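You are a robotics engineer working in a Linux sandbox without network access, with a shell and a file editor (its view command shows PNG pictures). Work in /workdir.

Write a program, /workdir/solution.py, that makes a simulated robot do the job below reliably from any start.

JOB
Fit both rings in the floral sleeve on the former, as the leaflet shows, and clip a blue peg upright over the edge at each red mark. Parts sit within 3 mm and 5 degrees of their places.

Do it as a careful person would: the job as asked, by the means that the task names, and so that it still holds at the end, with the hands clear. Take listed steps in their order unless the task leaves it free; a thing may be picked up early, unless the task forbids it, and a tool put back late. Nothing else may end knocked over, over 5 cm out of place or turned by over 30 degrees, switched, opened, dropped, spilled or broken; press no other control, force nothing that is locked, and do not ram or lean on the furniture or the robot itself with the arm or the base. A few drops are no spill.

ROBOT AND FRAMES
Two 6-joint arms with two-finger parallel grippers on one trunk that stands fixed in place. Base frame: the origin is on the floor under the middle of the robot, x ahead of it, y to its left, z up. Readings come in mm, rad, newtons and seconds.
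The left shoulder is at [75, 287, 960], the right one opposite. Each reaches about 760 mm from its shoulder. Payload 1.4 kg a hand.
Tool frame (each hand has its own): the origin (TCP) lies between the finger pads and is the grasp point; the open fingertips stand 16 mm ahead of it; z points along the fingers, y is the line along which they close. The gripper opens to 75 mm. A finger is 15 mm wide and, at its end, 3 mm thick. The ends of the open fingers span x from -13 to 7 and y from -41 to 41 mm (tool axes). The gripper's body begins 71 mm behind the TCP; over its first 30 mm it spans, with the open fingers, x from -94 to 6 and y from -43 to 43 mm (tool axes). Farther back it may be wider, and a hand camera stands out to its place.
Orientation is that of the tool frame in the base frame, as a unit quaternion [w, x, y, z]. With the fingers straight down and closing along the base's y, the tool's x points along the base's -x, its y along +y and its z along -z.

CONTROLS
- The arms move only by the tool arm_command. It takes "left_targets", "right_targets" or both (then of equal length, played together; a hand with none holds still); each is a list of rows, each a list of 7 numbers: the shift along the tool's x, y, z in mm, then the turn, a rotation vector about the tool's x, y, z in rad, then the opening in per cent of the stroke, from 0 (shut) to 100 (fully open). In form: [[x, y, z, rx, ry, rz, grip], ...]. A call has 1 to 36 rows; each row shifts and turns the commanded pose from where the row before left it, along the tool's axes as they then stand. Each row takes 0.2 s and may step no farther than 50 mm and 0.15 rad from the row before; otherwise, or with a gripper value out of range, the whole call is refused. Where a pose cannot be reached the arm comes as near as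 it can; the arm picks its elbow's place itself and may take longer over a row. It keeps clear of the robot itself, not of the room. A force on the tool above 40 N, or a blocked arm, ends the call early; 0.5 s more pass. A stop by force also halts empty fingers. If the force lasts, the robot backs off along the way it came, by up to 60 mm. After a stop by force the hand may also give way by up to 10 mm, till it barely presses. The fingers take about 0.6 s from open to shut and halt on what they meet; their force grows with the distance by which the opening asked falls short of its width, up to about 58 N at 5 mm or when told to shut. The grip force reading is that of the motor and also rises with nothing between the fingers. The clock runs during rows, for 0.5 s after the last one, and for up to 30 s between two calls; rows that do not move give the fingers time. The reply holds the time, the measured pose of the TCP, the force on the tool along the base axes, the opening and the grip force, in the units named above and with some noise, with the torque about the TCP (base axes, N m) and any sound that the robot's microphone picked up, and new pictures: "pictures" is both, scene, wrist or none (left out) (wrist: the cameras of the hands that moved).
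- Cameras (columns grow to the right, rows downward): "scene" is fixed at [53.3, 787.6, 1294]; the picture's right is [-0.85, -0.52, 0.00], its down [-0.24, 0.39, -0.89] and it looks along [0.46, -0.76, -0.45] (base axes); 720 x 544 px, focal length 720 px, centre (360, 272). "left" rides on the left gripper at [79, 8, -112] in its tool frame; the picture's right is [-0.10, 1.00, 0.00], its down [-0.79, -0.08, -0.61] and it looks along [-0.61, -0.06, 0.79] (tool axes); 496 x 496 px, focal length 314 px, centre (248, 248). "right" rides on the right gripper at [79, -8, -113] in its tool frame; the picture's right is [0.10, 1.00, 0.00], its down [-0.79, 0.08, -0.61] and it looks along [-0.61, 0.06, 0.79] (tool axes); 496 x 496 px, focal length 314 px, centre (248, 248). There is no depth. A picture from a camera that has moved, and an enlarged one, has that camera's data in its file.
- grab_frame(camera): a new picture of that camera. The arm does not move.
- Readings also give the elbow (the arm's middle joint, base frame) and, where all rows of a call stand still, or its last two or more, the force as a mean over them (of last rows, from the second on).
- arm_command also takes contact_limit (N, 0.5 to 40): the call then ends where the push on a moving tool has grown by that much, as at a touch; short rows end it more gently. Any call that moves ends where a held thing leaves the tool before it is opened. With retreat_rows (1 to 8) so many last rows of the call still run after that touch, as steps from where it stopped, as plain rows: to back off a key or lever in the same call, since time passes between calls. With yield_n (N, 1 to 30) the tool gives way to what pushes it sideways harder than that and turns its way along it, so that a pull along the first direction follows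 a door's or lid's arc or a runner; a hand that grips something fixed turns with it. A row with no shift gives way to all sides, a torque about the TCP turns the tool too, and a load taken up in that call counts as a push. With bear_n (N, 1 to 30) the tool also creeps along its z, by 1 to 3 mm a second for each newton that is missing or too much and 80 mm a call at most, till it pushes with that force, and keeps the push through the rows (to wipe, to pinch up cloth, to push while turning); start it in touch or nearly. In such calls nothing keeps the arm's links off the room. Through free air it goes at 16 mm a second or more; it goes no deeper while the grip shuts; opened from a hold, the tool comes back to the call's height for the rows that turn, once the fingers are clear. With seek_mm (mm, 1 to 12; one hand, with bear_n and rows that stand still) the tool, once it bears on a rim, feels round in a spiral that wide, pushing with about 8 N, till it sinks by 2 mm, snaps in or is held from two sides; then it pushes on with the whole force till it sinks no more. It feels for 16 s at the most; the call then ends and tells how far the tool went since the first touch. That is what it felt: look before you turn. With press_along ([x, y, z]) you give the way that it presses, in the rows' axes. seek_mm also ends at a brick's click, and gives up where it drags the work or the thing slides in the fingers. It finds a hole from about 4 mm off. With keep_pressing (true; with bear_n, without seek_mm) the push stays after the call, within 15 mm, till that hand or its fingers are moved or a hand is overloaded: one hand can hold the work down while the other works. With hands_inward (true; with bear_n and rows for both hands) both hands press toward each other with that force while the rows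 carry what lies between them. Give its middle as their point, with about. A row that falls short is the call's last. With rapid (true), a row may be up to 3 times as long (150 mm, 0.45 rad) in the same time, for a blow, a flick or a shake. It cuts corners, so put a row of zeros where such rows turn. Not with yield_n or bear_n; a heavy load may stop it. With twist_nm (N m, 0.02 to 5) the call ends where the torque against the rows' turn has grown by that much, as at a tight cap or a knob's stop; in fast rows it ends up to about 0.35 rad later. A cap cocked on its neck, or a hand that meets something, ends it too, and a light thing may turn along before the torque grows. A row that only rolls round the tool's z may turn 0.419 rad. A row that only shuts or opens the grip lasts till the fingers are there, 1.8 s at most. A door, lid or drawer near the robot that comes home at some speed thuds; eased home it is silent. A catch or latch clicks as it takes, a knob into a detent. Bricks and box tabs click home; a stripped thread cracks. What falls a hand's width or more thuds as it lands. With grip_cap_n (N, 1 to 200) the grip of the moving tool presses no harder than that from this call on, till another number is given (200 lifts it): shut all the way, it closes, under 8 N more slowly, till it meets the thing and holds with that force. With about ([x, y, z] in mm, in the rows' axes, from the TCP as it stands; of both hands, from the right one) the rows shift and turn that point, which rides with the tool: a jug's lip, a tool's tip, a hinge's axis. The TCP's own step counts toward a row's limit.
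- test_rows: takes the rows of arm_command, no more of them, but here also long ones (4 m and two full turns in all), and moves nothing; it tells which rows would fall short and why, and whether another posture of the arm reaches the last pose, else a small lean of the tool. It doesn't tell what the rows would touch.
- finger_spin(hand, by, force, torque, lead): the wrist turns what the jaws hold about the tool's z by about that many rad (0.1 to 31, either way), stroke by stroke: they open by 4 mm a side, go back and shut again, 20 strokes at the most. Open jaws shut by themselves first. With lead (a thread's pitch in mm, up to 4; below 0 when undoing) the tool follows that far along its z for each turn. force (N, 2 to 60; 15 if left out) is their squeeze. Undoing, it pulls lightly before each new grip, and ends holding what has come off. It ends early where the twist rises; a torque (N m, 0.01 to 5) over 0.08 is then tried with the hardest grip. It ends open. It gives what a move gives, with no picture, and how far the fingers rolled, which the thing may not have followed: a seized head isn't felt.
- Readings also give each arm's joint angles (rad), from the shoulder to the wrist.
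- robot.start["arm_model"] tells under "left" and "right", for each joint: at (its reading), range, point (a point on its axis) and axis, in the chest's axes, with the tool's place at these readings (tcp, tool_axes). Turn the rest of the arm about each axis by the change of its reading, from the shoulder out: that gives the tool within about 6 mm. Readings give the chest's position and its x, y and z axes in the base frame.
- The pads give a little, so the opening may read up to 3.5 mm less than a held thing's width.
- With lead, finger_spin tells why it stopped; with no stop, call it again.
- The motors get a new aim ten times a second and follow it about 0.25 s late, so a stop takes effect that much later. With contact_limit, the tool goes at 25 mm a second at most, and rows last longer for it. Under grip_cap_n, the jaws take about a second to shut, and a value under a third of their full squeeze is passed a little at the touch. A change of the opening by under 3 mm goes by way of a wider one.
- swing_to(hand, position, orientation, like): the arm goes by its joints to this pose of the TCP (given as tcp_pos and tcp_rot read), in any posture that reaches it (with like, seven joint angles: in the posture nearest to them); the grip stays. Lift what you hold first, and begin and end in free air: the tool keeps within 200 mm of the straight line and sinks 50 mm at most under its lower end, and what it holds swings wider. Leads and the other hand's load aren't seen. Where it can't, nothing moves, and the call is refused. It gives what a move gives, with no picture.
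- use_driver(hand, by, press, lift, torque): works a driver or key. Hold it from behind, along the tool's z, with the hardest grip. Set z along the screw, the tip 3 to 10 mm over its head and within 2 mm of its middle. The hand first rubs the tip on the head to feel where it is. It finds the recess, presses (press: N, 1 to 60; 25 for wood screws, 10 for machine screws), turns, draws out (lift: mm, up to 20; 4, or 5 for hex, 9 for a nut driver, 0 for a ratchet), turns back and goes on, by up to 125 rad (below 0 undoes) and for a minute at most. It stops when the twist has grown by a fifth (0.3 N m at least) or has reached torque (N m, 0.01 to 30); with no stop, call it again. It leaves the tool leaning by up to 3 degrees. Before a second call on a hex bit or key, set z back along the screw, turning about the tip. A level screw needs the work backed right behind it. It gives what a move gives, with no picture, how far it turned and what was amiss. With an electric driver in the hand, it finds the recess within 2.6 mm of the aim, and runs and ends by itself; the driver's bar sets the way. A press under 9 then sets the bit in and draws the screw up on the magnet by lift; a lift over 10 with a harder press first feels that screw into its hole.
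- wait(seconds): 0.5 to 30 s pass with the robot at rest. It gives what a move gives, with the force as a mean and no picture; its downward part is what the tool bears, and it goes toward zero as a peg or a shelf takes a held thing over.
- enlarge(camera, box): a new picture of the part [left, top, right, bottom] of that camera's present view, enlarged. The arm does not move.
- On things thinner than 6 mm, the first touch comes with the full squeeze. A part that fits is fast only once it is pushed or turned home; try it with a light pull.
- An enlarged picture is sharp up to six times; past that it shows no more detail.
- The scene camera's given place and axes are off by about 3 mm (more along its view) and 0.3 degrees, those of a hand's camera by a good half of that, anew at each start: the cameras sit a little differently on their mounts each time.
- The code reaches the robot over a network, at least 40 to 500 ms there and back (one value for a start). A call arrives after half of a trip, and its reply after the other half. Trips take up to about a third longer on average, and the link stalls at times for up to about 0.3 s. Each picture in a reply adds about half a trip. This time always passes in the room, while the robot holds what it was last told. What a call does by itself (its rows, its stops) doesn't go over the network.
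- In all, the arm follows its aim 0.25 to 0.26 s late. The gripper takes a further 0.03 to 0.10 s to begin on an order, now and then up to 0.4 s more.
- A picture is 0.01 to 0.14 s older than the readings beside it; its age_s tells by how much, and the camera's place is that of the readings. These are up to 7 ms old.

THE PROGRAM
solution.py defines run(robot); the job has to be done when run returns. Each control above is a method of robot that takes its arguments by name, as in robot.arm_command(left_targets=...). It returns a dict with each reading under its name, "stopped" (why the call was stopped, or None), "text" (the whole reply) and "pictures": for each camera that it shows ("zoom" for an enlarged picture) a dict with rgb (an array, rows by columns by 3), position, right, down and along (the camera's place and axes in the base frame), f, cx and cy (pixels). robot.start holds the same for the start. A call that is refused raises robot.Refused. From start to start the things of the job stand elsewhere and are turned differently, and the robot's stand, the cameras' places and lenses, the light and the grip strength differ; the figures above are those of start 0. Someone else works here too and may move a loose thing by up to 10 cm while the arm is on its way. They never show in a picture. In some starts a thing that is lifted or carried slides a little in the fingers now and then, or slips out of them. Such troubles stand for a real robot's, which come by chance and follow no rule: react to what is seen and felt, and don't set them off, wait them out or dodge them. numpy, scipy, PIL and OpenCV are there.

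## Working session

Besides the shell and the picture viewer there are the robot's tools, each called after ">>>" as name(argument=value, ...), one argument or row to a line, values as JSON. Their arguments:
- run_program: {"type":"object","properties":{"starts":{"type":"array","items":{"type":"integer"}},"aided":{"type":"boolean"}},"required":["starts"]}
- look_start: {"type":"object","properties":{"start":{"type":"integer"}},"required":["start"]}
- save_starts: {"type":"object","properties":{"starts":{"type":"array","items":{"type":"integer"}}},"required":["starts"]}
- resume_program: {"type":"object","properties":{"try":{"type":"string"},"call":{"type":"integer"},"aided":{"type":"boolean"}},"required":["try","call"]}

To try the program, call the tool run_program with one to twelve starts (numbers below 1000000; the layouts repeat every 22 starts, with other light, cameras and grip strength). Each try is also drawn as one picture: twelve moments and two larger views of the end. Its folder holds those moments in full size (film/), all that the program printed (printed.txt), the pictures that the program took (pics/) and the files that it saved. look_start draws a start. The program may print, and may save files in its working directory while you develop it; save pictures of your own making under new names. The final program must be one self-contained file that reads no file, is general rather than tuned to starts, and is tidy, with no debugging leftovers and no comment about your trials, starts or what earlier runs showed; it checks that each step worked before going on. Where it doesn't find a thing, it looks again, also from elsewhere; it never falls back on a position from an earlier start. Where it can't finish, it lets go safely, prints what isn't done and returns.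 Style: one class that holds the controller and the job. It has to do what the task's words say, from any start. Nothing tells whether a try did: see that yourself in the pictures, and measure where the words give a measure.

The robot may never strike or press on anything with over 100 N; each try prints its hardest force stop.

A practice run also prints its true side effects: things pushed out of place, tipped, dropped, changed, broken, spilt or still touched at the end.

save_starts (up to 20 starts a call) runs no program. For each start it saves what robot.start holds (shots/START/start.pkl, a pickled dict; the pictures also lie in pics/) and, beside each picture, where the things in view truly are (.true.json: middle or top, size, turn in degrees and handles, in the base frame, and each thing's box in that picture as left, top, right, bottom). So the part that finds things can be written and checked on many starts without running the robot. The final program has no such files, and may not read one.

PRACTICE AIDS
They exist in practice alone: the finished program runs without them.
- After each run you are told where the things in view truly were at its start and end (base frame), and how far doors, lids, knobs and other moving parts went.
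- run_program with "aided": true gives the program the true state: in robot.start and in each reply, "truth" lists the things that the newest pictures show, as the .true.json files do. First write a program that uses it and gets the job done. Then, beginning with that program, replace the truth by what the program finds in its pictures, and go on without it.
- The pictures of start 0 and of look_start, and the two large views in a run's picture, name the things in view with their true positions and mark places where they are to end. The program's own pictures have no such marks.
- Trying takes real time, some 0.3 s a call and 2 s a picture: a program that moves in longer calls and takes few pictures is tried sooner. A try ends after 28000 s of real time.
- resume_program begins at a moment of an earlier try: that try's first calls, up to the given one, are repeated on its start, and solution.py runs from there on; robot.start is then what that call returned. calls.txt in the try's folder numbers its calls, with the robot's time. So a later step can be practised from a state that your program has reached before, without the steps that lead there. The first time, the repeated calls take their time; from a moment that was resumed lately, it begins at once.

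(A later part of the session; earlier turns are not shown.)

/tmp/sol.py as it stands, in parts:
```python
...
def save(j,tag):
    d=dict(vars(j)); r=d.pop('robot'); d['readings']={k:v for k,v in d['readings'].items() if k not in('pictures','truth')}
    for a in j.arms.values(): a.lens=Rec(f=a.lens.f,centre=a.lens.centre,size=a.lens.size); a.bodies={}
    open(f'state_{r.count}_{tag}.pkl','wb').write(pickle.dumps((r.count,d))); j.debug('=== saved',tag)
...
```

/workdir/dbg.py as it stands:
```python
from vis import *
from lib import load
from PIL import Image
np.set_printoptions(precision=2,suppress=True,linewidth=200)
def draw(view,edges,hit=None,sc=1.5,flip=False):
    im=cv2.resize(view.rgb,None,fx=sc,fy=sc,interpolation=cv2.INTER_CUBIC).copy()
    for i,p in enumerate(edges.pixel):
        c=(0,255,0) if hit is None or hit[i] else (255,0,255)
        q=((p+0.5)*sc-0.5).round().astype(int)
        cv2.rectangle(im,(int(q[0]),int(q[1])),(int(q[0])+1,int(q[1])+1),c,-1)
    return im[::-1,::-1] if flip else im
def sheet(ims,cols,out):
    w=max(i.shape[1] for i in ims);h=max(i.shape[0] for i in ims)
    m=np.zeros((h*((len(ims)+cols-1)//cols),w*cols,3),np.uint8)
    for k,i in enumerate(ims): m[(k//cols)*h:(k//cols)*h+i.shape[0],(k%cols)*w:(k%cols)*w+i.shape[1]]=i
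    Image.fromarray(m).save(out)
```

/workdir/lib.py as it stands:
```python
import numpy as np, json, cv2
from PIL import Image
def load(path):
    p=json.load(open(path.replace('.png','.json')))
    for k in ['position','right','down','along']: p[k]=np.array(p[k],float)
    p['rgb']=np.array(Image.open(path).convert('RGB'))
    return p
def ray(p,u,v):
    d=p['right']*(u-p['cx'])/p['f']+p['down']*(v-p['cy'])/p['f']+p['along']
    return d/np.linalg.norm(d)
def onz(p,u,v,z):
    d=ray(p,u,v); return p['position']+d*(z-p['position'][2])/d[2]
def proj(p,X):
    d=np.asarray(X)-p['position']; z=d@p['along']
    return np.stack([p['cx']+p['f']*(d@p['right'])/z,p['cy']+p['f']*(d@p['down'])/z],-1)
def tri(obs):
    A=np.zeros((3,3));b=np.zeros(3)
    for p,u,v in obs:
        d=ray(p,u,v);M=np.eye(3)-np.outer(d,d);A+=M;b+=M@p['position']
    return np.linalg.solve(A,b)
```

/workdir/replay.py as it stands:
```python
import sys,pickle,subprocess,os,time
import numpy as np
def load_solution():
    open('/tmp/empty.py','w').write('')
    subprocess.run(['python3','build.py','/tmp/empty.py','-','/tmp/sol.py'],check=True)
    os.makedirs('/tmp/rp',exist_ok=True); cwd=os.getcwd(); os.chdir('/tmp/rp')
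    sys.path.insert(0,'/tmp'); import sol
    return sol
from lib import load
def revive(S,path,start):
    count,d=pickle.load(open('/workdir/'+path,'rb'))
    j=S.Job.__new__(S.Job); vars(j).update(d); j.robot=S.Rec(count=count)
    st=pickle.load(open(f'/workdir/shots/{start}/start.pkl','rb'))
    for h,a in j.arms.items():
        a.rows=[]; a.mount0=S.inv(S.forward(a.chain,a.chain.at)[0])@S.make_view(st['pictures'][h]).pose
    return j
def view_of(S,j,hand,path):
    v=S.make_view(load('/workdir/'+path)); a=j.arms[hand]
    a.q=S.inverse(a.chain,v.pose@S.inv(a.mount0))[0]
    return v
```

```bash
cd /workdir && cat vis.py
```

```text
from types import SimpleNamespace as Rec

import cv2
import numpy as np
from scipy.linalg import block_diag
from scipy.spatial import ConvexHull
from scipy.spatial.transform import Rotation

cv2.setNumThreads(1)
DEG = np.pi / 180
X, Y, Z = np.eye(3)


# ---------------------------------------------------------------- poses (4 x 4 matrices)

def unit(v):
    return v / np.maximum(np.linalg.norm(v, axis=-1, keepdims=True), 1e-9)


def turn(vector):
    """Rotation matrix of a rotation vector."""
    x, y, z = vector
    angle = np.sqrt(x * x + y * y + z * z)
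    if angle < 1e-9:
        return np.eye(3)
    k = np.array([[0, -z, y], [z, 0, -x], [-y, x, 0]]) / angle
    return np.eye(3) + np.sin(angle) * k + (1 - np.cos(angle)) * k @ k


def rotvec(matrix):
    return Rotation.from_matrix(matrix).as_rotvec()


def pose(position=(0, 0, 0), axes=None, yaw=0.0):
    out = np.eye(4)
    out[:3, :3] = turn(Z * yaw) if axes is None else axes
    out[:3, 3] = position
    return out


def inv(p):
    return pose(-p[:3, :3].T @ p[:3, 3], p[:3, :3].T)


def apply(p, points):
    return np.asarray(points, float) @ p[:3, :3].T + p[:3, 3]


def nudge(p, step):
    """The pose shifted by step[:3] and turned by step[3:] about its origin, in the outer axes."""
    return pose(p[:3, 3] + step[:3], turn(step[3:]) @ p[:3, :3])


def offset(a, b):
    """The step that nudges pose b onto pose a."""
    return np.r_[a[:3, 3] - b[:3, 3], rotvec(a[:3, :3] @ b[:3, :3].T)]


def about(point, vector):
    """The motion that turns by a rotation vector about a point."""
    return pose(point) @ pose(axes=turn(vector)) @ pose(-np.asarray(point))


def raised(p, height):
    return pose(Z * height) @ p


def lean_of(p):
    return np.arccos(np.clip(p[2, 2], -1, 1))


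def spoke(angle):
    return np.stack([np.cos(angle), np.sin(angle), np.zeros_like(angle)], -1)


def yaw_of(p):
    return bearing(p[:, 0])


def bearing(v):
    return np.arctan2(v[1], v[0])


def wrap(angle, period=2 * np.pi):
    return (angle + period / 2) % period - period / 2


def spread(shift, turn_deg):
    """Sizes of a step's six parts: mm for the shift, degrees for the turn."""
    return np.r_[np.broadcast_to(shift, 3), np.broadcast_to(turn_deg, 3) * DEG]


def doubt(shift, turn_deg):
    """Covariance of a pose with these standard deviations."""
    return np.diag(spread(shift, turn_deg) ** 2)


def carry(lever):
    """Turns a step about one point into the same step about the point that lies that far from it."""
    out = np.eye(6)
    out[:3, 3:] = np.cross(lever, np.eye(3))
    return out


# ---------------------------------------------------------------- solids and their edges

ANY, WHITE, BLUE, RED, DARK = range(5)


def hull(corners, tint=ANY, pitch=4.0, drawn=True, creases=True):
    """A convex solid, with points along its edges."""
    corners = np.asarray(corners, float)
    shape = ConvexHull(corners)
    normals = shape.equations[:, :3]
    rows = []
    for a, simplex in enumerate(shape.simplices if drawn else []):
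        for k, b in enumerate(shape.neighbors[a]):
            if a < b and normals[a] @ normals[b] < 0.9999:
                p, q = corners[np.delete(simplex, k)]
                length = np.linalg.norm(q - p)
                count = int(round(length / pitch)) if length > 4 else int(length > 2.4)
                rows += [np.r_[p + (q - p) * (i + 0.5) / count, (q - p) / length, normals[a], normals[b]]
                         for i in range(count)]
    edges = np.reshape(rows, (-1, 12))
    return Rec(kind='hull', planes=np.unique(shape.equations.round(6), axis=0), tint=tint, edges=edges,
               creases=creases, cloud=np.r_[corners, edges[:, :3]])


def block(centre, size, place=None, **options):
    corners = np.array([[x, y, z] for x in (-.5, .5) for y in (-.5, .5) for z in (-.5, .5)]) * size + centre
    return hull(corners if place is None else apply(place, corners), **options)


def drum(low, high, radius, top_radius=None, hollow=False, tint=ANY, pitch=4.0):
    """An upright cylinder, cone or thin tube."""
    circle = radius * spoke(np.linspace(0, 2 * np.pi, int(radius), endpoint=False))
    return Rec(kind='drum', low=low, high=high, radius=radius, top_radius=top_radius or radius, hollow=hollow,
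               tint=tint, pitch=pitch, cloud=np.concatenate([circle + Z * z for z in (low, (low + high) / 2, high)]))


def wire(points, tangents, tint=WHITE):
    return Rec(kind='wire', points=points, tangents=tangents, tint=tint, cloud=points)


def paint(points, tangents, tint=RED):
    """Ends of painted bands on a wire; the tangents point out of the paint."""
    return Rec(kind='paint', points=points, tangents=tangents, tint=tint, cloud=points)


def contour(start, end, outward, tint, pitch=1.5):
    """A straight piece of outline that is always seen from the same side."""
    start, end = np.asarray(start, float), np.asarray(end, float)
    share = np.linspace(0.1, 0.9, int(np.linalg.norm(end - start) / pitch) + 1)[:, None]
    return Rec(kind='contour', tint=tint, cloud=np.array([start, end]),
               edges=np.c_[start + share * (end - start), 0 * share + unit(end - start), 0 * share + outward])


def outline(solid, eye):
    """Rows of point, tangent and outward direction (zero on a crease) of the edges that face the eye."""
    if solid.kind == 'contour':
        return solid.edges
    if solid.kind == 'hull':
        e = solid.edges
        sight = unit(eye - e[:, :3])
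        a, b = (sight * e[:, 6:9]).sum(1), (sight * e[:, 9:]).sum(1)
        rim = np.minimum(a, b) < 0.05
        out = np.cross(e[:, 3:6], sight)
        out *= (np.sign((out * (e[:, 6:9] + e[:, 9:])).sum(1)) * rim)[:, None]
        sharp = ((e[:, 6:9] * e[:, 9:]).sum(1) < 0.8) & solid.creases
        return np.c_[e[:, :6], out][(np.maximum(a, b) > 0.05) & (rim | sharp)]
    if solid.kind in ('wire', 'paint'):
        p, t = solid.points, solid.tangents
        sight = unit(eye - p)
        across = unit(np.cross(t, sight))
        if solid.kind == 'paint':
            return np.c_[p, across, t][np.abs((t * sight).sum(1)) < 0.85]
        return np.r_[np.c_[p + WIRE * across, t, across], np.c_[p - WIRE * across, t, -across]]
    angles = np.linspace(0, 2 * np.pi, int(2 * np.pi * solid.radius / solid.pitch), endpoint=False)
    out, along = spoke(angles), spoke(angles + np.pi / 2)
    rows = [np.c_[out * r + Z * z, along, 0 * out] for r, z in
            ((solid.radius, solid.low), (solid.top_radius, solid.high))]
    if solid.radius == solid.top_radius and np.hypot(*eye[:2]) > solid.radius:
        heights = np.arange(solid.low + 2, solid.high - 1, solid.pitch)[:, None]
        for side in (-1, 1):
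            d = spoke(np.arctan2(eye[1], eye[0]) + side * np.arccos(solid.radius / np.hypot(*eye[:2])))
            rows.append(np.c_[d * solid.radius + heights * Z, 0 * heights + Z, 0 * heights + d])
    return np.concatenate(rows)


def blocks(solid, eye, points):
    """Which of the points the solid hides from the eye."""
    ray = points - eye
    end = 1 - 0.8 / np.linalg.norm(ray, axis=1)
    if solid.kind == 'hull':
        height = solid.planes[:, :3] @ eye + solid.planes[:, 3] + 0.15
        rate = ray @ solid.planes[:, :3].T
        cut = -height / np.where(np.abs(rate) < 1e-9, 1e-9, rate)
        enter = np.where(rate <= -1e-9, cut, 0).max(1).clip(0)
        return enter < np.minimum(np.where(rate > -1e-9, cut, 1).min(1), end)
    if solid.kind != 'drum':
        return np.zeros(len(points), bool)
    radius = min(solid.radius, solid.top_radius) - 0.3
    a, b = (ray[:, :2] ** 2).sum(1) + 1e-9, ray[:, :2] @ eye[:2]
    square = b * b - a * (eye[:2] @ eye[:2] - radius ** 2)
    cuts = (np.sqrt(square.clip(0))[:, None] * [-1, 1] - b[:, None]) / a[:, None]
    if solid.hollow:
        z = eye[2] + cuts * ray[:, 2:]
        hit = (z > solid.low + 0.3) & (z < solid.high - 0.3) & (cuts > 0) & (cuts < end[:, None] - 0.01)
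        return (square > 0) & hit.any(1)
    ends = np.sort((np.array([solid.low + 0.2, solid.high - 0.2]) - eye[2]) / (ray[:, 2:] + 1e-9), axis=1)
    enter, leave = np.maximum(cuts[:, 0], ends[:, 0]).clip(0), np.minimum(cuts[:, 1], ends[:, 1])
    return (square > 0) & (enter < np.minimum(leave, end))


WIRE = 1.5


# ---------------------------------------------------------------- pictures

def make_view(picture):
    """A picture with its camera's pose and the channels in which edges are sought."""
    axes = Rotation.from_matrix(np.column_stack([picture[k] for k in ('right', 'down', 'along')])).as_matrix()
    rgb = np.asarray(picture['rgb'])
    r, g, b = np.log(cv2.GaussianBlur(rgb.astype(np.float32), (0, 0), 0.7) + 20).transpose(2, 0, 1)
    channels = np.dstack([(r + g + b) / 3, 3 * (r - g), 1.5 * (g - b)])
    return Rec(rgb=rgb, channels=channels, pose=pose(picture['position'], axes), f=float(picture['f']),
               centre=np.array([picture['cx'], picture['cy']], float) - 0.5, size=np.array(rgb.shape[1::-1]), maps={})


# Each tint's signal, as a mix of the channels: it is higher inside the thing than beside it.
SIGNAL = np.array([[0, 0, 0], [0.8, -0.15, -0.4], [0, -0.25, -0.5], [0, 0.3, 0], [-0.6, 0, 0]])


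def blue_patches(view):
    """The pixels of the blue patches in a picture, largest first."""
    blue = (view.channels[..., 1] / 3 + view.channels[..., 2] / 1.5 < -0.4) & (view.channels[..., 2] < -0.15)
    labels = cv2.connectedComponents(cv2.dilate(blue.astype(np.uint8), np.ones((25, 25))))[1] * blue
    sizes = np.bincount(labels[blue])
    return [np.argwhere(labels == k)[:, ::-1] for k in np.argsort(-sizes)[:4] if sizes[k] > 60]


def cast(view, camera, pixels, height):
    """Where the pixels' rays reach that height."""
    rays = np.c_[(pixels - view.centre) / view.f, np.ones(len(pixels))] @ camera[:3, :3].T
    return camera[:3, 3] + rays * (height - camera[2, 3]) / np.minimum(rays[:, 2:], -1e-3)


def project(view, camera, points):
    local = apply(inv(camera), points)
    return view.centre + view.f * local[..., :2] / local[..., 2:].clip(1e-3)


def thing(solids, place, unsure=0.0, slack=0.0):
    """A rigid set of solids with its pose, that pose's covariance and what is added to it between two looks."""
    cloud = np.concatenate([s.cloud for s in solids])
    middle = (cloud.min(0) + cloud.max(0)) / 2
    return Rec(solids=solids, pose=place, doubt=np.zeros((6, 6)) + unsure, slack=slack, cloud=cloud, middle=middle,
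               radius=np.linalg.norm(cloud - middle, axis=1).max() + 2, seen=0, share=0.0)


def moved(item, place, unsure=None):
    return Rec(**{**vars(item), 'pose': place, 'doubt': item.doubt if unsure is None else unsure})


def reframed(item, frame):
    """The thing, given in that frame, in the frame's outer axes."""
    both = block_diag(frame[:3, :3], frame[:3, :3])
    return moved(item, frame @ item.pose, both @ item.doubt @ both.T)


def gap(a, b, enough=30.0):
    """The least distance between two things, roughly and up to enough; below zero where they overlap."""
    gaps = [enough]
    if np.linalg.norm(apply(a.pose, a.middle) - apply(b.pose, b.middle)) > a.radius + b.radius + enough:
        return enough
    for item, points in ((a, apply(inv(a.pose) @ b.pose, b.cloud)), (b, apply(inv(b.pose) @ a.pose, a.cloud))):
        points = points[((points > item.cloud.min(0) - enough) & (points < item.cloud.max(0) + enough)).all(1)]
        for s in item.solids if len(points) else []:
            if s.kind == 'hull':
                gaps.append((s.planes[:, :3] @ points.T + s.planes[:, 3:]).max(0).min())
            elif s.kind == 'drum':
                out = np.hypot(points[:, 0], points[:, 1]) - s.radius
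                gaps.append(np.max([np.abs(out) if s.hollow else out, s.low - points[:, 2], points[:, 2] - s.high], 0).min())
    return min(gaps)


def in_view(view, camera, item, margin=0.0):
    local = apply(inv(camera) @ item.pose, item.middle)
    low, high = -view.centre / view.f, (view.size - view.centre) / view.f
    outside = np.r_[(low * local[2] - local[:2]) / np.hypot(1, low), (local[:2] - high * local[2]) / np.hypot(1, high)]
    return outside.max() < item.radius + margin


def hidden(item, solids, eye, points):
    """Which of the points lie behind these solids of the thing."""
    out = np.zeros(len(points), bool)
    if solids and len(points):
        back = inv(item.pose)
        eye, points = apply(back, eye), apply(back, points)
        near = np.linalg.norm(np.cross(unit(points - eye), item.middle - eye), axis=1) < item.radius
        if near.any():
            out[near] = np.any([blocks(s, eye, points[near]) for s in solids], 0)
    return out


def visible_edges(view, camera, things, screens):
    """Rows of point, tangent, outward direction, tint and owner of the edges in sight, but for blue on blue."""
    eye = camera[:3, 3]
    rows = [np.zeros((0, 11))]
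    for index, item in enumerate(things):
        local_eye, axes = apply(inv(item.pose), eye), item.pose[:3, :3].T
        for solid in item.solids:
            e = outline(solid, local_eye)
            rows.append(np.c_[apply(item.pose, e[:, :3]), e[:, 3:6] @ axes, e[:, 6:] @ axes,
                              np.tile([solid.tint, index], (len(e), 1))])
    e = np.concatenate(rows)
    pixel = project(view, camera, e[:, :3])
    e = e[((pixel > 3) & (pixel < view.size - 4)).all(1) & ((e[:, :3] - eye) @ camera[:3, 2] > 25)]
    for item in list(screens) + list(things):
        e = e[~hidden(item, item.solids, eye, e[:, :3])]
        blue = np.flatnonzero(e[:, 9] == BLUE)
        behind = eye + 5 * (e[blue, :3] + 1.3 * unit(e[blue, 6:9]) - eye)
        e = np.delete(e, blue[hidden(item, [s for s in item.solids if s.tint == BLUE], eye, behind)], 0)
    return e


def pictured(view, camera, e, motions):
    """Those edges in the picture, after each owner's motion."""
    owner = e[:, 10].astype(int)
    motions = np.reshape(motions, (-1, 4, 4))[owner]
    point, tangent, outward = (e[:, :9].reshape(-1, 3, 3) @ motions[:, :3, :3].transpose(0, 2, 1)).transpose(1, 0, 2)
    point = point + motions[:, :3, 3]
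    pixel = project(view, camera, point)
    normal = unit(project(view, camera, point + 0.1 * tangent) - pixel)[:, ::-1] * [1, -1]
    side = np.sign(((project(view, camera, point + 0.1 * outward) - pixel) * normal).sum(1)) * outward.any(1)
    return Rec(point=point, pixel=pixel, normal=normal * np.where(side < 0, -1, 1)[:, None], owner=owner,
               tint=(e[:, 9] * (side != 0)).astype(int))


def pixel_rates(view, camera, edges, things, scale):
    """How the pixels move with the unknowns, which the scale turns into steps of the camera and of each thing."""
    local = apply(inv(camera), edges.point)
    by_point = np.zeros((len(local), 2, 3))
    by_point[:, 0, 0] = by_point[:, 1, 1] = 1
    by_point[:, :, 2] = -local[:, :2] / local[:, 2:]
    by_point = by_point @ camera[:3, :3].T * (view.f / local[:, 2])[:, None, None]

    def rates(origin):
        return np.concatenate([by_point, np.cross((edges.point - origin)[:, None], by_point)], 2)

    origins = np.reshape([item.pose[:3, 3] for item in things], (-1, 3))[edges.owner]
    scale = scale.reshape(len(things) + 1, 6, -1)
    return rates(origins) @ scale[edges.owner + 1] - rates(camera[:3, 3]) @ scale[0]


def edge_strength(slope, tint):
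    """Strength of an edge from the channels' slope along the outward normal."""
    signed = -(slope * SIGNAL[tint]).sum(-1)
    return np.where(tint == ANY, np.sqrt((slope ** 2).sum(-1)), signed.clip(0))


def edge_candidates(view, edges, reach, count=4):
    """The strongest edges along each normal: their distances in pixels, and their weights."""
    steps = np.arange(-reach - 1, reach + 1.01, 0.5)
    along = edges.normal[:, ::-1] * [1, -1]
    profile = 0
    for side in (-1.2, 0, 1.2):
        grid = (edges.pixel + side * along)[:, None] + steps[:, None] * edges.normal[:, None]
        profile = profile + cv2.remap(view.channels, grid.astype(np.float32), None, cv2.INTER_LINEAR,
                                      borderMode=cv2.BORDER_REPLICATE) / 3
    strength = edge_strength(profile[:, 2:] - profile[:, :-2], edges.tint[:, None])
    before, here, after = strength[:, :-2], strength[:, 1:-1], strength[:, 2:]
    peaks = np.where((here > before) & (here >= after) & (here > 0.012), here, 0)
    where = steps[2:-2] + 0.25 * (after - before) / np.maximum(2 * here - before - after, 1e-6)
    best = np.argsort(-peaks, axis=1)[:, :count]
    peaks = np.take_along_axis(peaks, best, 1)
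    return np.take_along_axis(where, best, 1).clip(-reach, reach), peaks / (peaks + 0.06)


def response_map(view, shrink, tint):
    """For each of 16 normal directions, a coarse map of how strong an edge of that tint lies nearby."""
    if (shrink, tint) not in view.maps:
        channels = cv2.resize(view.channels, None, fx=2 / shrink, fy=2 / shrink, interpolation=cv2.INTER_AREA)
        du, dv = (cv2.Sobel(channels, cv2.CV_32F, *order) / 8 for order in ((1, 0), (0, 1)))
        if tint == ANY:
            uu, uv, vv = (du * du).sum(2), (du * dv).sum(2), (dv * dv).sum(2)
            strength, angle = np.sqrt(uu + vv), np.arctan2(2 * uv, uu - vv) / 2
        else:
            u, v = -du @ SIGNAL[tint].astype(np.float32), -dv @ SIGNAL[tint].astype(np.float32)
            strength, angle = np.hypot(u, v), np.arctan2(v, u)
        strength = strength ** 2 / (strength ** 2 + (0.03 if tint == ANY else 0.06) ** 2)
        maps, cos, sin = [], np.cos(angle), np.sin(angle)
        for k in range(8 if tint == ANY else 16):
            match = cv2.addWeighted(cos, np.cos(k * np.pi / 8), sin, np.sin(k * np.pi / 8), 0)
            match = np.square(np.square(np.square(match if tint == ANY else match.clip(0))))
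            near = cv2.dilate(strength * match, np.ones((3, 3)))
            near = cv2.resize(near - 0.7 * cv2.blur(near, (15, 15)), None, fx=0.5, fy=0.5, interpolation=cv2.INTER_AREA)
            maps.append(np.pad(cv2.GaussianBlur(near, (0, 0), 0.7), 1))
        view.maps[shrink, tint] = np.array(maps * (16 // len(maps)))
    return view.maps[shrink, tint]


def coarse_steps(view, edges, rates, keep=4):
    """Searches a grid of steps (in standard deviations) for those that lay the edges on the picture's."""
    chosen = np.flatnonzero(edges.tint != RED)
    chosen = chosen[np.linspace(0, len(chosen) - 1, min(len(chosen), 300)).astype(int)]
    flat = rates[chosen].reshape(-1, rates.shape[2])
    _, sizes, ways = np.linalg.svd(flat / np.sqrt(len(chosen)), full_matrices=False)
    sizes, ways = sizes[:6].clip(1e-6), ways[:6]
    bins = np.round(np.arctan2(edges.normal[chosen, 1], edges.normal[chosen, 0]) / (np.pi / 8)).astype(int) % 16
    tints, which = np.unique(edges.tint[chosen], return_inverse=True)
    steps, span = np.zeros((1, ways.shape[1])), 2.6 * sizes
    for shrink in (8, 4, 2):
        pitch = 0.9 * shrink
        if shrink > 2 and np.prod(2 * np.round(span / (pitch / 2)) + 1) * len(steps) < 6000:
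            continue
        maps = np.array([response_map(view, shrink, tint) for tint in tints])
        counts = np.round(span / pitch)
        while np.prod(2 * counts + 1) * len(steps) > 30000:
            counts[np.flatnonzero(counts)[-1]] -= 1
        grid = np.stack(np.meshgrid(*[np.arange(-n, n + 1) for n in counts]), -1).reshape(-1, len(counts))
        steps = (steps[:, None] + grid * pitch / sizes @ ways).reshape(-1, steps.shape[1])
        to_cells = (np.dstack([rates[chosen], edges.pixel[chosen] + 0.5 + shrink]) / shrink).transpose(1, 2, 0).astype(np.float32)
        scores, layers = [], ((16 * which + bins) * maps[0, 0].size).astype(np.int32)
        for part in np.array_split(steps, len(steps) // 2000 + 1):
            u, v = ((np.c_[part, np.ones(len(part))].astype(np.float32) @ way).astype(np.int32).clip(0, size - 1)
                    for way, size in zip(to_cells, maps.shape[:1:-1]))
            scores.append(maps.take(layers + v * maps.shape[3] + u).mean(1) - 0.003 * (part ** 2).sum(1))
        scores = np.concatenate(scores)
        best = []
        for _ in range(keep if shrink == 2 else 4 * keep):
            best.append(steps[scores.argmax()])
            scores[np.linalg.norm((steps - best[-1]) @ ways.T * sizes, axis=1) < 1.5 * pitch] = -9
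        steps, span = np.array(best), np.minimum(2.6 * sizes, 0.6 * pitch)
    return np.unique(steps, axis=0)


def fit(view, camera, things, screens=()):
    """Lays the things' edges on the picture, moving the camera and the things as far as their doubts allow.

    Screens only hide; those in camera.screens ride with the camera. Returns the camera and the things as
    found, each thing with the number of its edge points in sight and the share of them that lies on an edge.
    """
    present = [i for i, item in enumerate(things) if in_view(view, camera.pose, item, 30)]
    bodies = [camera] + [things[i] for i in present]
    roots = [vectors * np.sqrt(values.clip(0)) for values, vectors in (np.linalg.eigh(b.doubt) for b in bodies)]
    scale = block_diag(*[root[:, np.abs(root).max(0) > 1e-5] for root in roots])

    def placed(step):
        return [moved(b, nudge(b.pose, m)) for b, m in zip(bodies, (scale @ step).reshape(-1, 6))]

    def in_sight(step):
        eye, *items = placed(step)
        hiding = [moved(s, eye.pose @ s.pose) for s in camera.screens] + list(screens)
        return visible_edges(view, eye.pose, items, hiding), [inv(item.pose) for item in items]

    def linearise(step, sight):
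        eye, *items = placed(step)
        edges = pictured(view, eye.pose, sight[0], [item.pose @ back for item, back in zip(items, sight[1])])
        return edges, pixel_rates(view, eye.pose, edges, items, scale)

    def refine(step, sight, reaches):
        out = Rec(step=step, score=-1.0, system=np.eye(len(step)), edges=None)
        for reach in reaches:
            edges, rates = linearise(step, sight)
            if len(rates) < 8:
                break
            rates = np.einsum('ni,nij->nj', edges.normal, rates)
            where, weight = edge_candidates(view, edges, reach)
            change = np.zeros_like(step)
            for width in np.geomspace(reach / 2, max(reach / 6, 0.55), 8):
                miss = where - (rates @ change)[:, None]
                belief = weight * np.exp(-0.5 * (miss / width) ** 2)
                belief /= belief.sum(1, keepdims=True) + 0.12
                system = rates.T @ (rates * belief.sum(1)[:, None]) / (2 * width) ** 2 + np.eye(len(step))
                change = np.linalg.solve(system, rates.T @ (belief * where).sum(1) / (2 * width) ** 2 - step)
            step = step + change
            edges.hit = (weight * (np.abs(where - (rates @ change)[:, None]) < 1.3)).max(1) > 0.2
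            out = Rec(step=step, score=(belief.sum() - 0.25 * step @ step) / len(belief), system=system, edges=edges)
        return out

    starts = [np.zeros(scale.shape[1])]
    expected = in_sight(starts[0])
    first, first_rates = linearise(starts[0], expected)
    if len(first_rates) >= 8 and np.percentile(np.sqrt((first_rates ** 2).sum((1, 2))), 90) > 3:
        starts += list(coarse_steps(view, first, first_rates))
    best = max((refine(step, expected, (6.0, 3.0)) for step in starts), key=lambda r: r.score)
    best = refine(best.step, in_sight(best.step), (3.0, 2.0))
    doubts = scale @ np.linalg.inv(best.system) @ scale.T
    found = placed(best.step)
    result = [moved(item, item.pose) for item in things]
    for item in result:
        item.seen, item.share = 0, 0.0
    for k, body in enumerate(found):
        body.doubt = doubts[6 * k:6 * k + 6, 6 * k:6 * k + 6]
        if k:
            hits = [] if best.edges is None else best.edges.hit[best.edges.owner == k - 1]
            body.seen, body.share = len(hits), np.sum(hits) / max(len(hits), 1)
            result[present[k - 1]] = body
    return Rec(camera=found[0], things=result, score=best.score, edges=best.edges)
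```

```bash
cd /workdir && cat leaf.py; ls *.png pics | head -30; ls runs/018_start0 | head -80; cat runs/018_start0/printed.txt | head -40; cat creep2.py; cat mm.py
```

```text
from dbg import *
from lib import ray
p=load('runs/009_start3/pics/014_zoom.png')
def R(x,y): return ray(p,496-x/1.3,496-(y-644)/1.3)
top=np.cross(R(72,665),R(556,745)); bot=np.cross(R(0,1000),R(494,1120))
left=np.cross(R(72,665),R(0,915)); right=np.cross(R(556,745),R(494,1120))
u=unit(np.cross(top,bot)); v=unit(np.cross(left,right)); print(u,v,u@v)
if u[1]>0: u=-u
if v[2]>0: v=-v
v=unit(v-u*(u@v))
n=np.cross(u,v); c=R(265,890)*300
def rect(q,out):
    s=np.linspace(-62,62,1240); U,V=np.meshgrid(s*0.8,s); U,V=np.meshgrid(s[140:1100],s)
    X=c+U[...,None]*u+V[...,None]*v
    z=X@q['along']; px=np.stack([q['cx']-.5+q['f']*(X@q['right'])/z,q['cy']-.5+q['f']*(X@q['down'])/z],-1).astype(np.float32)
    return cv2.remap(q['rgb'],px,None,cv2.INTER_CUBIC)
a=rect(p,0); b=rect(load('runs/009_start3/pics/015_zoom.png'),0)
m=b.sum(2)>0; a[m]=b[m]
a=np.clip(255*(a/200.)**0.7,0,255).astype(np.uint8)
Image.fromarray(a).save('m0.png')
m0.png
m1.png

pics:
L001_r.jpg
L002_r.jpg
L003_r.jpg
L004_r.jpg
L005_r.jpg
L006_r.jpg
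L007_r.jpg
L008_r.jpg
L009_r.jpg
L010_l.jpg
L011_l.jpg
L012_r.jpg
L013_l.jpg
L014_l.jpg
L015_l.jpg
L016_l.jpg
L017_r.jpg
L018_l.jpg
L019_r.jpg
L020_r.jpg
L021_r.jpg
L022_r.jpg
L023_r.jpg
L024_l.jpg
L025_l.jpg
L026_l.jpg
L027_l.jpg
L028_r.jpg
L029_l.jpg
L030_r.jpg
L031_r.jpg
L032_r.jpg
L033_r.jpg
L034_r.jpg
L035_r.jpg
L036_r.jpg
L037_l.jpg
L038_r.jpg
L039_r.jpg
L040_r.jpg
L041_r.jpg
L042_l.jpg
L043_l.jpg
L044_l.jpg
L045_l.jpg
L046_l.jpg
L047_l.jpg
L048_l.jpg
L049_r.jpg
L050_l.jpg
L051_l.jpg
L052_r.jpg
L053_r.jpg
L054_l.jpg
L055_r.jpg
L056_l.jpg
L057_r.jpg
L058_l.jpg
L059_l.jpg
L060_l.jpg
L061_r.jpg
L062_l.jpg
L063_l.jpg
L064_r.jpg
L065_r.jpg
L066_l.jpg
L067_l.jpg
L068_r.jpg
L069_l.jpg
L070_r.jpg
L071_l.jpg
L072_r.jpg
L073_r.jpg
L074_l.jpg
L075_r.jpg
L076_r.jpg
L077_r.jpg
L078_l.jpg
L079_r.jpg
L080_l.jpg
from replay import *
S=load_solution(); from sol import *
import glob,re
run,start=sys.argv[1],int(sys.argv[2])
R=f'runs/{run}'
states=sorted((int(re.search(r'state_(\d+)_',f).group(1)),f) for f in glob.glob(f'/workdir/{R}/state_*'))
log=open(f'/workdir/{R}/log.txt').read()
T={int(a):(int(b),h) for a,b,h in re.findall(r'\[(\d+) t(\d+)\]   L\d+([lr])',log)}
W={}
for a,b in re.findall(r'\[(\d+) t\d+\] (peg \w+.*|turned)',log): W[int(a)]=b
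zooms=sorted(int(f[-12:-9]) for f in glob.glob(f'/workdir/{R}/pics/*_zoom.png'))
calls=[int(l.split()[0]) for l in open(f'/workdir/{R}/calls.txt') if 'enlarge' in l]; P=dict(zip(calls,zooms))
last=0; prev=None
def patch(v,cam,az,z0,z1,fo):
    a=az+np.arange(-16,16,0.25)/75; z=np.arange(z0,z1,0.25)
    pts=(75*spoke(a))[None]+Z*z[:,None,None]+fo
    px=project(v,cam,pts).astype(np.float32)
    if px.min()<0 or px.max()>495: return None
    return cv2.remap(v.channels[...,0]+v.channels[...,1],px,None,cv2.INTER_CUBIC)
def shift(a,b):
    if a is None or b is None: return np.array([np.nan]*2)
    f=lambda x: x-cv2.GaussianBlur(x,(0,0),12)
    m=cv2.matchTemplate(f(b),f(a)[24:-24,24:-24],cv2.TM_CCOEFF_NORMED); y,x=np.unravel_index(m.argmax(),m.shape)
    if m.max()<.75 or min(x,y)==0 or max(x,y)==48: return np.array([np.nan]*2)
    s=lambda l,c,r:0.5*(r-l)/(2*c-l-r)
    return np.array([x-24+s(*m[y,x-1:x+2]),y-24+s(*m[y-1:y+2,x])])*0.25
for n,f in states:
    if 'peg' not in f and 'turn' not in f: last=n; continue
    j=revive(S,f[9:],start); print('--',f.split('/')[-1]); ref=None
    for k in [k for k in calls if last<k<=n]:
        t,h=T[k]; hand='left' if h=='l' else 'right'
        v=view_of(S,j,hand,f'{R}/pics/{P[k]:03d}_zoom.png'); cam=j.camera(hand).pose
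        az=bearing(cam[:3,3]); ps=[patch(v,cam,az+d*DEG,72,108,0) for d in (-35,0,35)]
        ref=ref or ps
        print(k,t,h,*[shift(a,b).round(2) for a,b in zip(ref,ps)],W.get(k,'')[:60])
    last=n
import sys,glob
from PIL import Image,ImageDraw
# usage: mm.py run cols scale numbers...   -> /tmp/m.png
run,cols,sc=sys.argv[1],int(sys.argv[2]),float(sys.argv[3])
fs=[glob.glob(f'/workdir/runs/{run}/L{int(n):03d}_*.jpg')[0] for n in sys.argv[4:]]
ims=[Image.open(f).convert('RGB') for f in fs]
ims=[i.resize((int(i.width*sc),int(i.height*sc)),Image.LANCZOS) for i in ims]
w=max(i.width for i in ims);h=max(i.height for i in ims)
m=Image.new('RGB',(w*cols,h*((len(ims)+cols-1)//cols)))
for k,i in enumerate(ims):
    ImageDraw.Draw(i).text((3,3),fs[k][-10:-4],fill=(255,255,0)); m.paste(i,((k%cols)*w,(k//cols)*h))
m.save('/tmp/m.png')
```

View /workdir/start0/pics/000_scene.png

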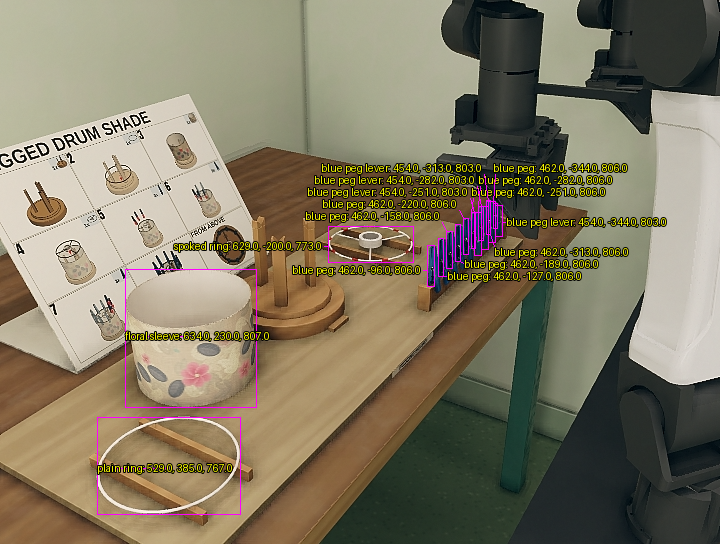

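View /workdir/m0.png

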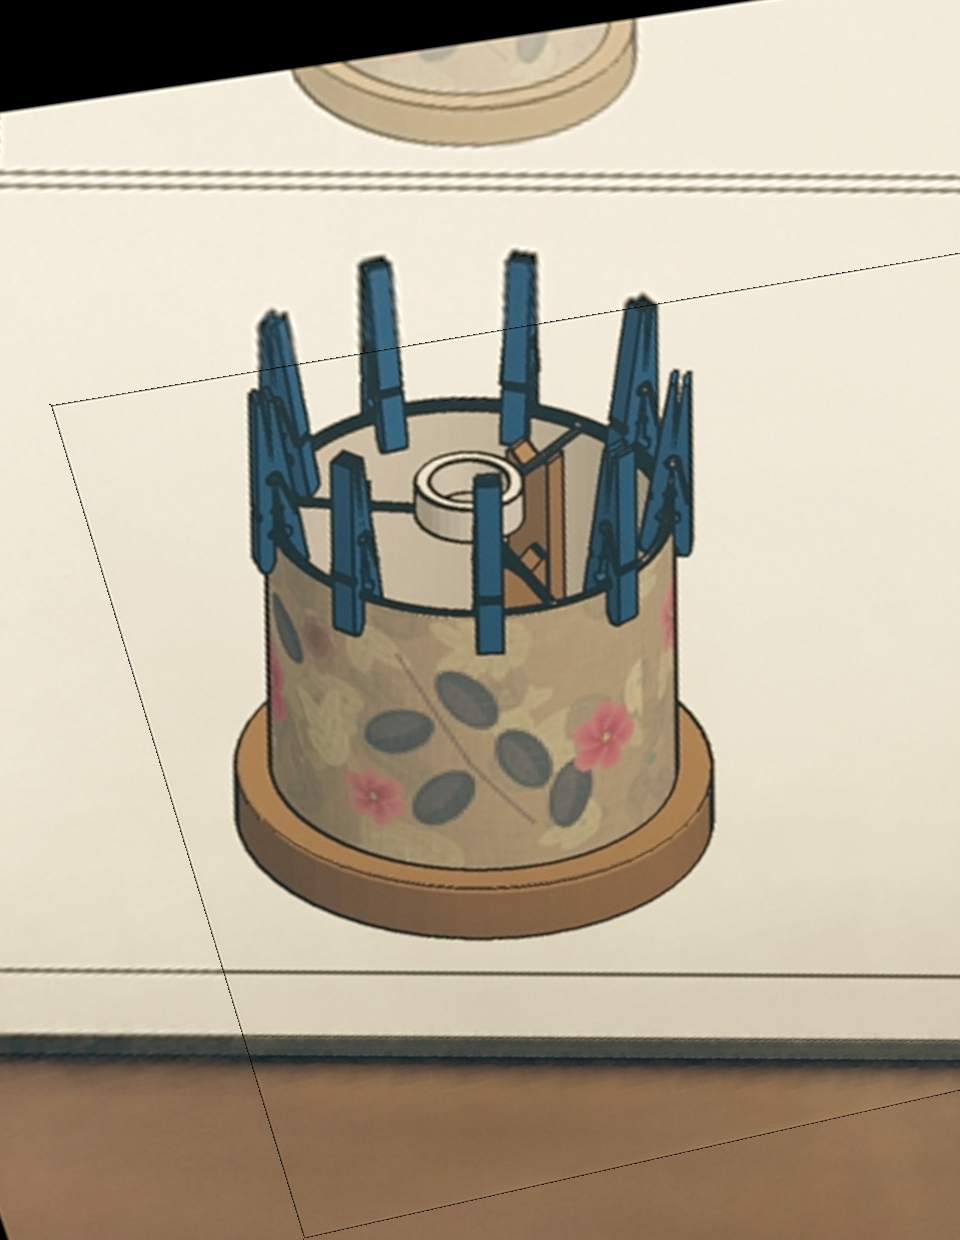

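```bash
cd /workdir && cat runs/018_start0/printed.txt | head -60; ls runs/018_start0 | grep -v '^L' ; ls runs/018_start0/film; ls runs/009_start3/pics; cat shots/0/*.true.json | head -c 3000
```

```text
calls.txt
film
film.png
log.txt
pics
printed.txt
sends.txt
solution.py
state_127_fit_spoked_ring.pkl
state_12_survey.pkl
state_139_turn_former.pkl
state_163_clip_peg.pkl
state_173_turn_former.pkl
state_196_clip_peg.pkl
state_227_clip_peg.pkl
state_240_turn_former.pkl
state_282_clip_peg.pkl
state_294_turn_former.pkl
state_316_clip_peg.pkl
state_344_clip_peg.pkl
state_355_turn_former.pkl
state_389_clip_peg.pkl
state_403_turn_former.pkl
state_45_fit_plain_ring.pkl
state_472_clip_peg.pkl
state_544_clip_peg.pkl
state_88_fit_sleeve.pkl
00_0s.png
01_43s.png
02_67s.png
03_106s.png
04_150s.png
05_190s.png
06_270s.png
07_342s.png
08_484s.png
09_665s.png
10_740s.png
11_830s.png
011_zoom.json
011_zoom.png
013_right.json
013_right.png
014_zoom.json
014_zoom.png
015_zoom.json
015_zoom.png
016_zoom.json
016_zoom.pngcat: 'shots/0/*.true.json': No such file or directory
```

```bash
cd /workdir && python3 -c "
from PIL import Image
import glob
fs=sorted(glob.glob('runs/009_start3/pics/*.png'))
m=Image.new('RGB',(496*3,496*2))
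for k,f in enumerate(fs): m.paste(Image.open(f).convert('RGB').rotate(180),((k%3)*496,(k//3)*496))
m.save('/tmp/m.png'); print(fs)"; ls shots/0 shots/0/pics; cat shots/0/pics/000_scene.true.json | head -c 2500
```

```text
['runs/009_start3/pics/011_zoom.png', 'runs/009_start3/pics/013_right.png', 'runs/009_start3/pics/014_zoom.png', 'runs/009_start3/pics/015_zoom.png', 'runs/009_start3/pics/016_zoom.png']
shots/0:
pics
start.pkl

shots/0/pics:
000_left.json
000_left.png
000_left.true.json
000_right.json
000_right.png
000_right.true.json
000_scene.json
000_scene.png
000_scene.true.json
{"time_s": 0.0, "things": [{"name": "plain ring", "centre": [529.0, 385.0, 767.0], "size": [146.0, 146.0, 3.0], "yaw": -90.0, "tilt": 0, "foot_top_z": [766.0, 769.0], "box": [97, 417, 240, 514]}, {"name": "floral sleeve", "centre": [634.0, 230.0, 807.0], "size": [150.0, 150.0, 110.0], "yaw": -90.0, "tilt": 0, "foot_top_z": [752.0, 862.0], "box": [125, 269, 256, 407]}, {"name": "spoked ring", "centre": [629.0, -200.0, 773.0], "size": [146.0, 146.0, 14.0], "yaw": -90.0, "tilt": 0, "foot_top_z": [766.0, 780.0], "box": [328, 226, 413, 262]}, {"name": "blue peg", "centre": [462.0, -96.0, 806.0], "size": [73.0, 6.0, 9.0], "yaw": 0.0, "tilt": 90, "foot_top_z": [769.0, 842.0], "box": [427, 245, 434, 286]}, {"name": "blue peg", "centre": [462.0, -127.0, 806.0], "size": [73.0, 6.0, 9.0], "yaw": 0.0, "tilt": 90, "foot_top_z": [769.0, 842.0], "box": [438, 238, 443, 276]}, {"name": "blue peg", "centre": [462.0, -158.0, 806.0], "size": [73.0, 6.0, 9.0], "yaw": 0.0, "tilt": 90, "foot_top_z": [769.0, 842.0], "box": [446, 231, 452, 268]}, {"name": "blue peg", "centre": [462.0, -189.0, 806.0], "size": [73.0, 6.0, 9.0], "yaw": 0.0, "tilt": 90, "foot_top_z": [769.0, 842.0], "box": [455, 224, 460, 261]}, {"name":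 "blue peg", "centre": [462.0, -220.0, 806.0], "size": [73.0, 6.0, 9.0], "yaw": 0.0, "tilt": 90, "foot_top_z": [769.0, 842.0], "box": [463, 218, 468, 254]}, {"name": "blue peg", "centre": [462.0, -251.0, 806.0], "size": [73.0, 6.0, 9.0], "yaw": 0.0, "tilt": 90, "foot_top_z": [769.0, 842.0], "box": [471, 212, 475, 248]}, {"name": "blue peg", "centre": [462.0, -282.0, 806.0], "size": [73.0, 6.0, 9.0], "yaw": 0.0, "tilt": 90, "foot_top_z": [769.0, 842.0], "box": [478, 206, 483, 240]}, {"name": "blue peg", "centre": [462.0, -313.0, 806.0], "size": [73.0, 6.0, 9.0], "yaw": 0.0, "tilt": 90, "foot_top_z": [769.0, 842.0], "box": [486, 200, 490, 234]}, {"name": "blue peg", "centre": [462.0, -344.0, 806.0], "size": [73.0, 6.0, 9.0], "yaw": 0.0, "tilt": 90, "foot_top_z": [769.0, 842.0], "box": [493, 203, 497, 228]}, {"name": "blue peg lever", "centre": [454.0, -344.0, 803.0], "moves": "turns", "axis": [0.0, 1.0, 0.0], "pivot": [459.0, -344.0, 809.0], "now": 9.7, "shut_open": [0.0, 15.0], "box": [495, 205, 502, 236]}, {"name": "blue peg lever", "centre": [454.0, -313.0, 803.0], "moves": "turns", "axis": [0.0, 1.0, 0.0], "pivot": [459.0, -313.0, 809.0], "now": 9.7, "shut_open": [0.0, 15.0], "box": [488, 201, 495, 242]}, {"name": "blue peg lever", "centre": [454.0, -282.0, 803.0], "
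```

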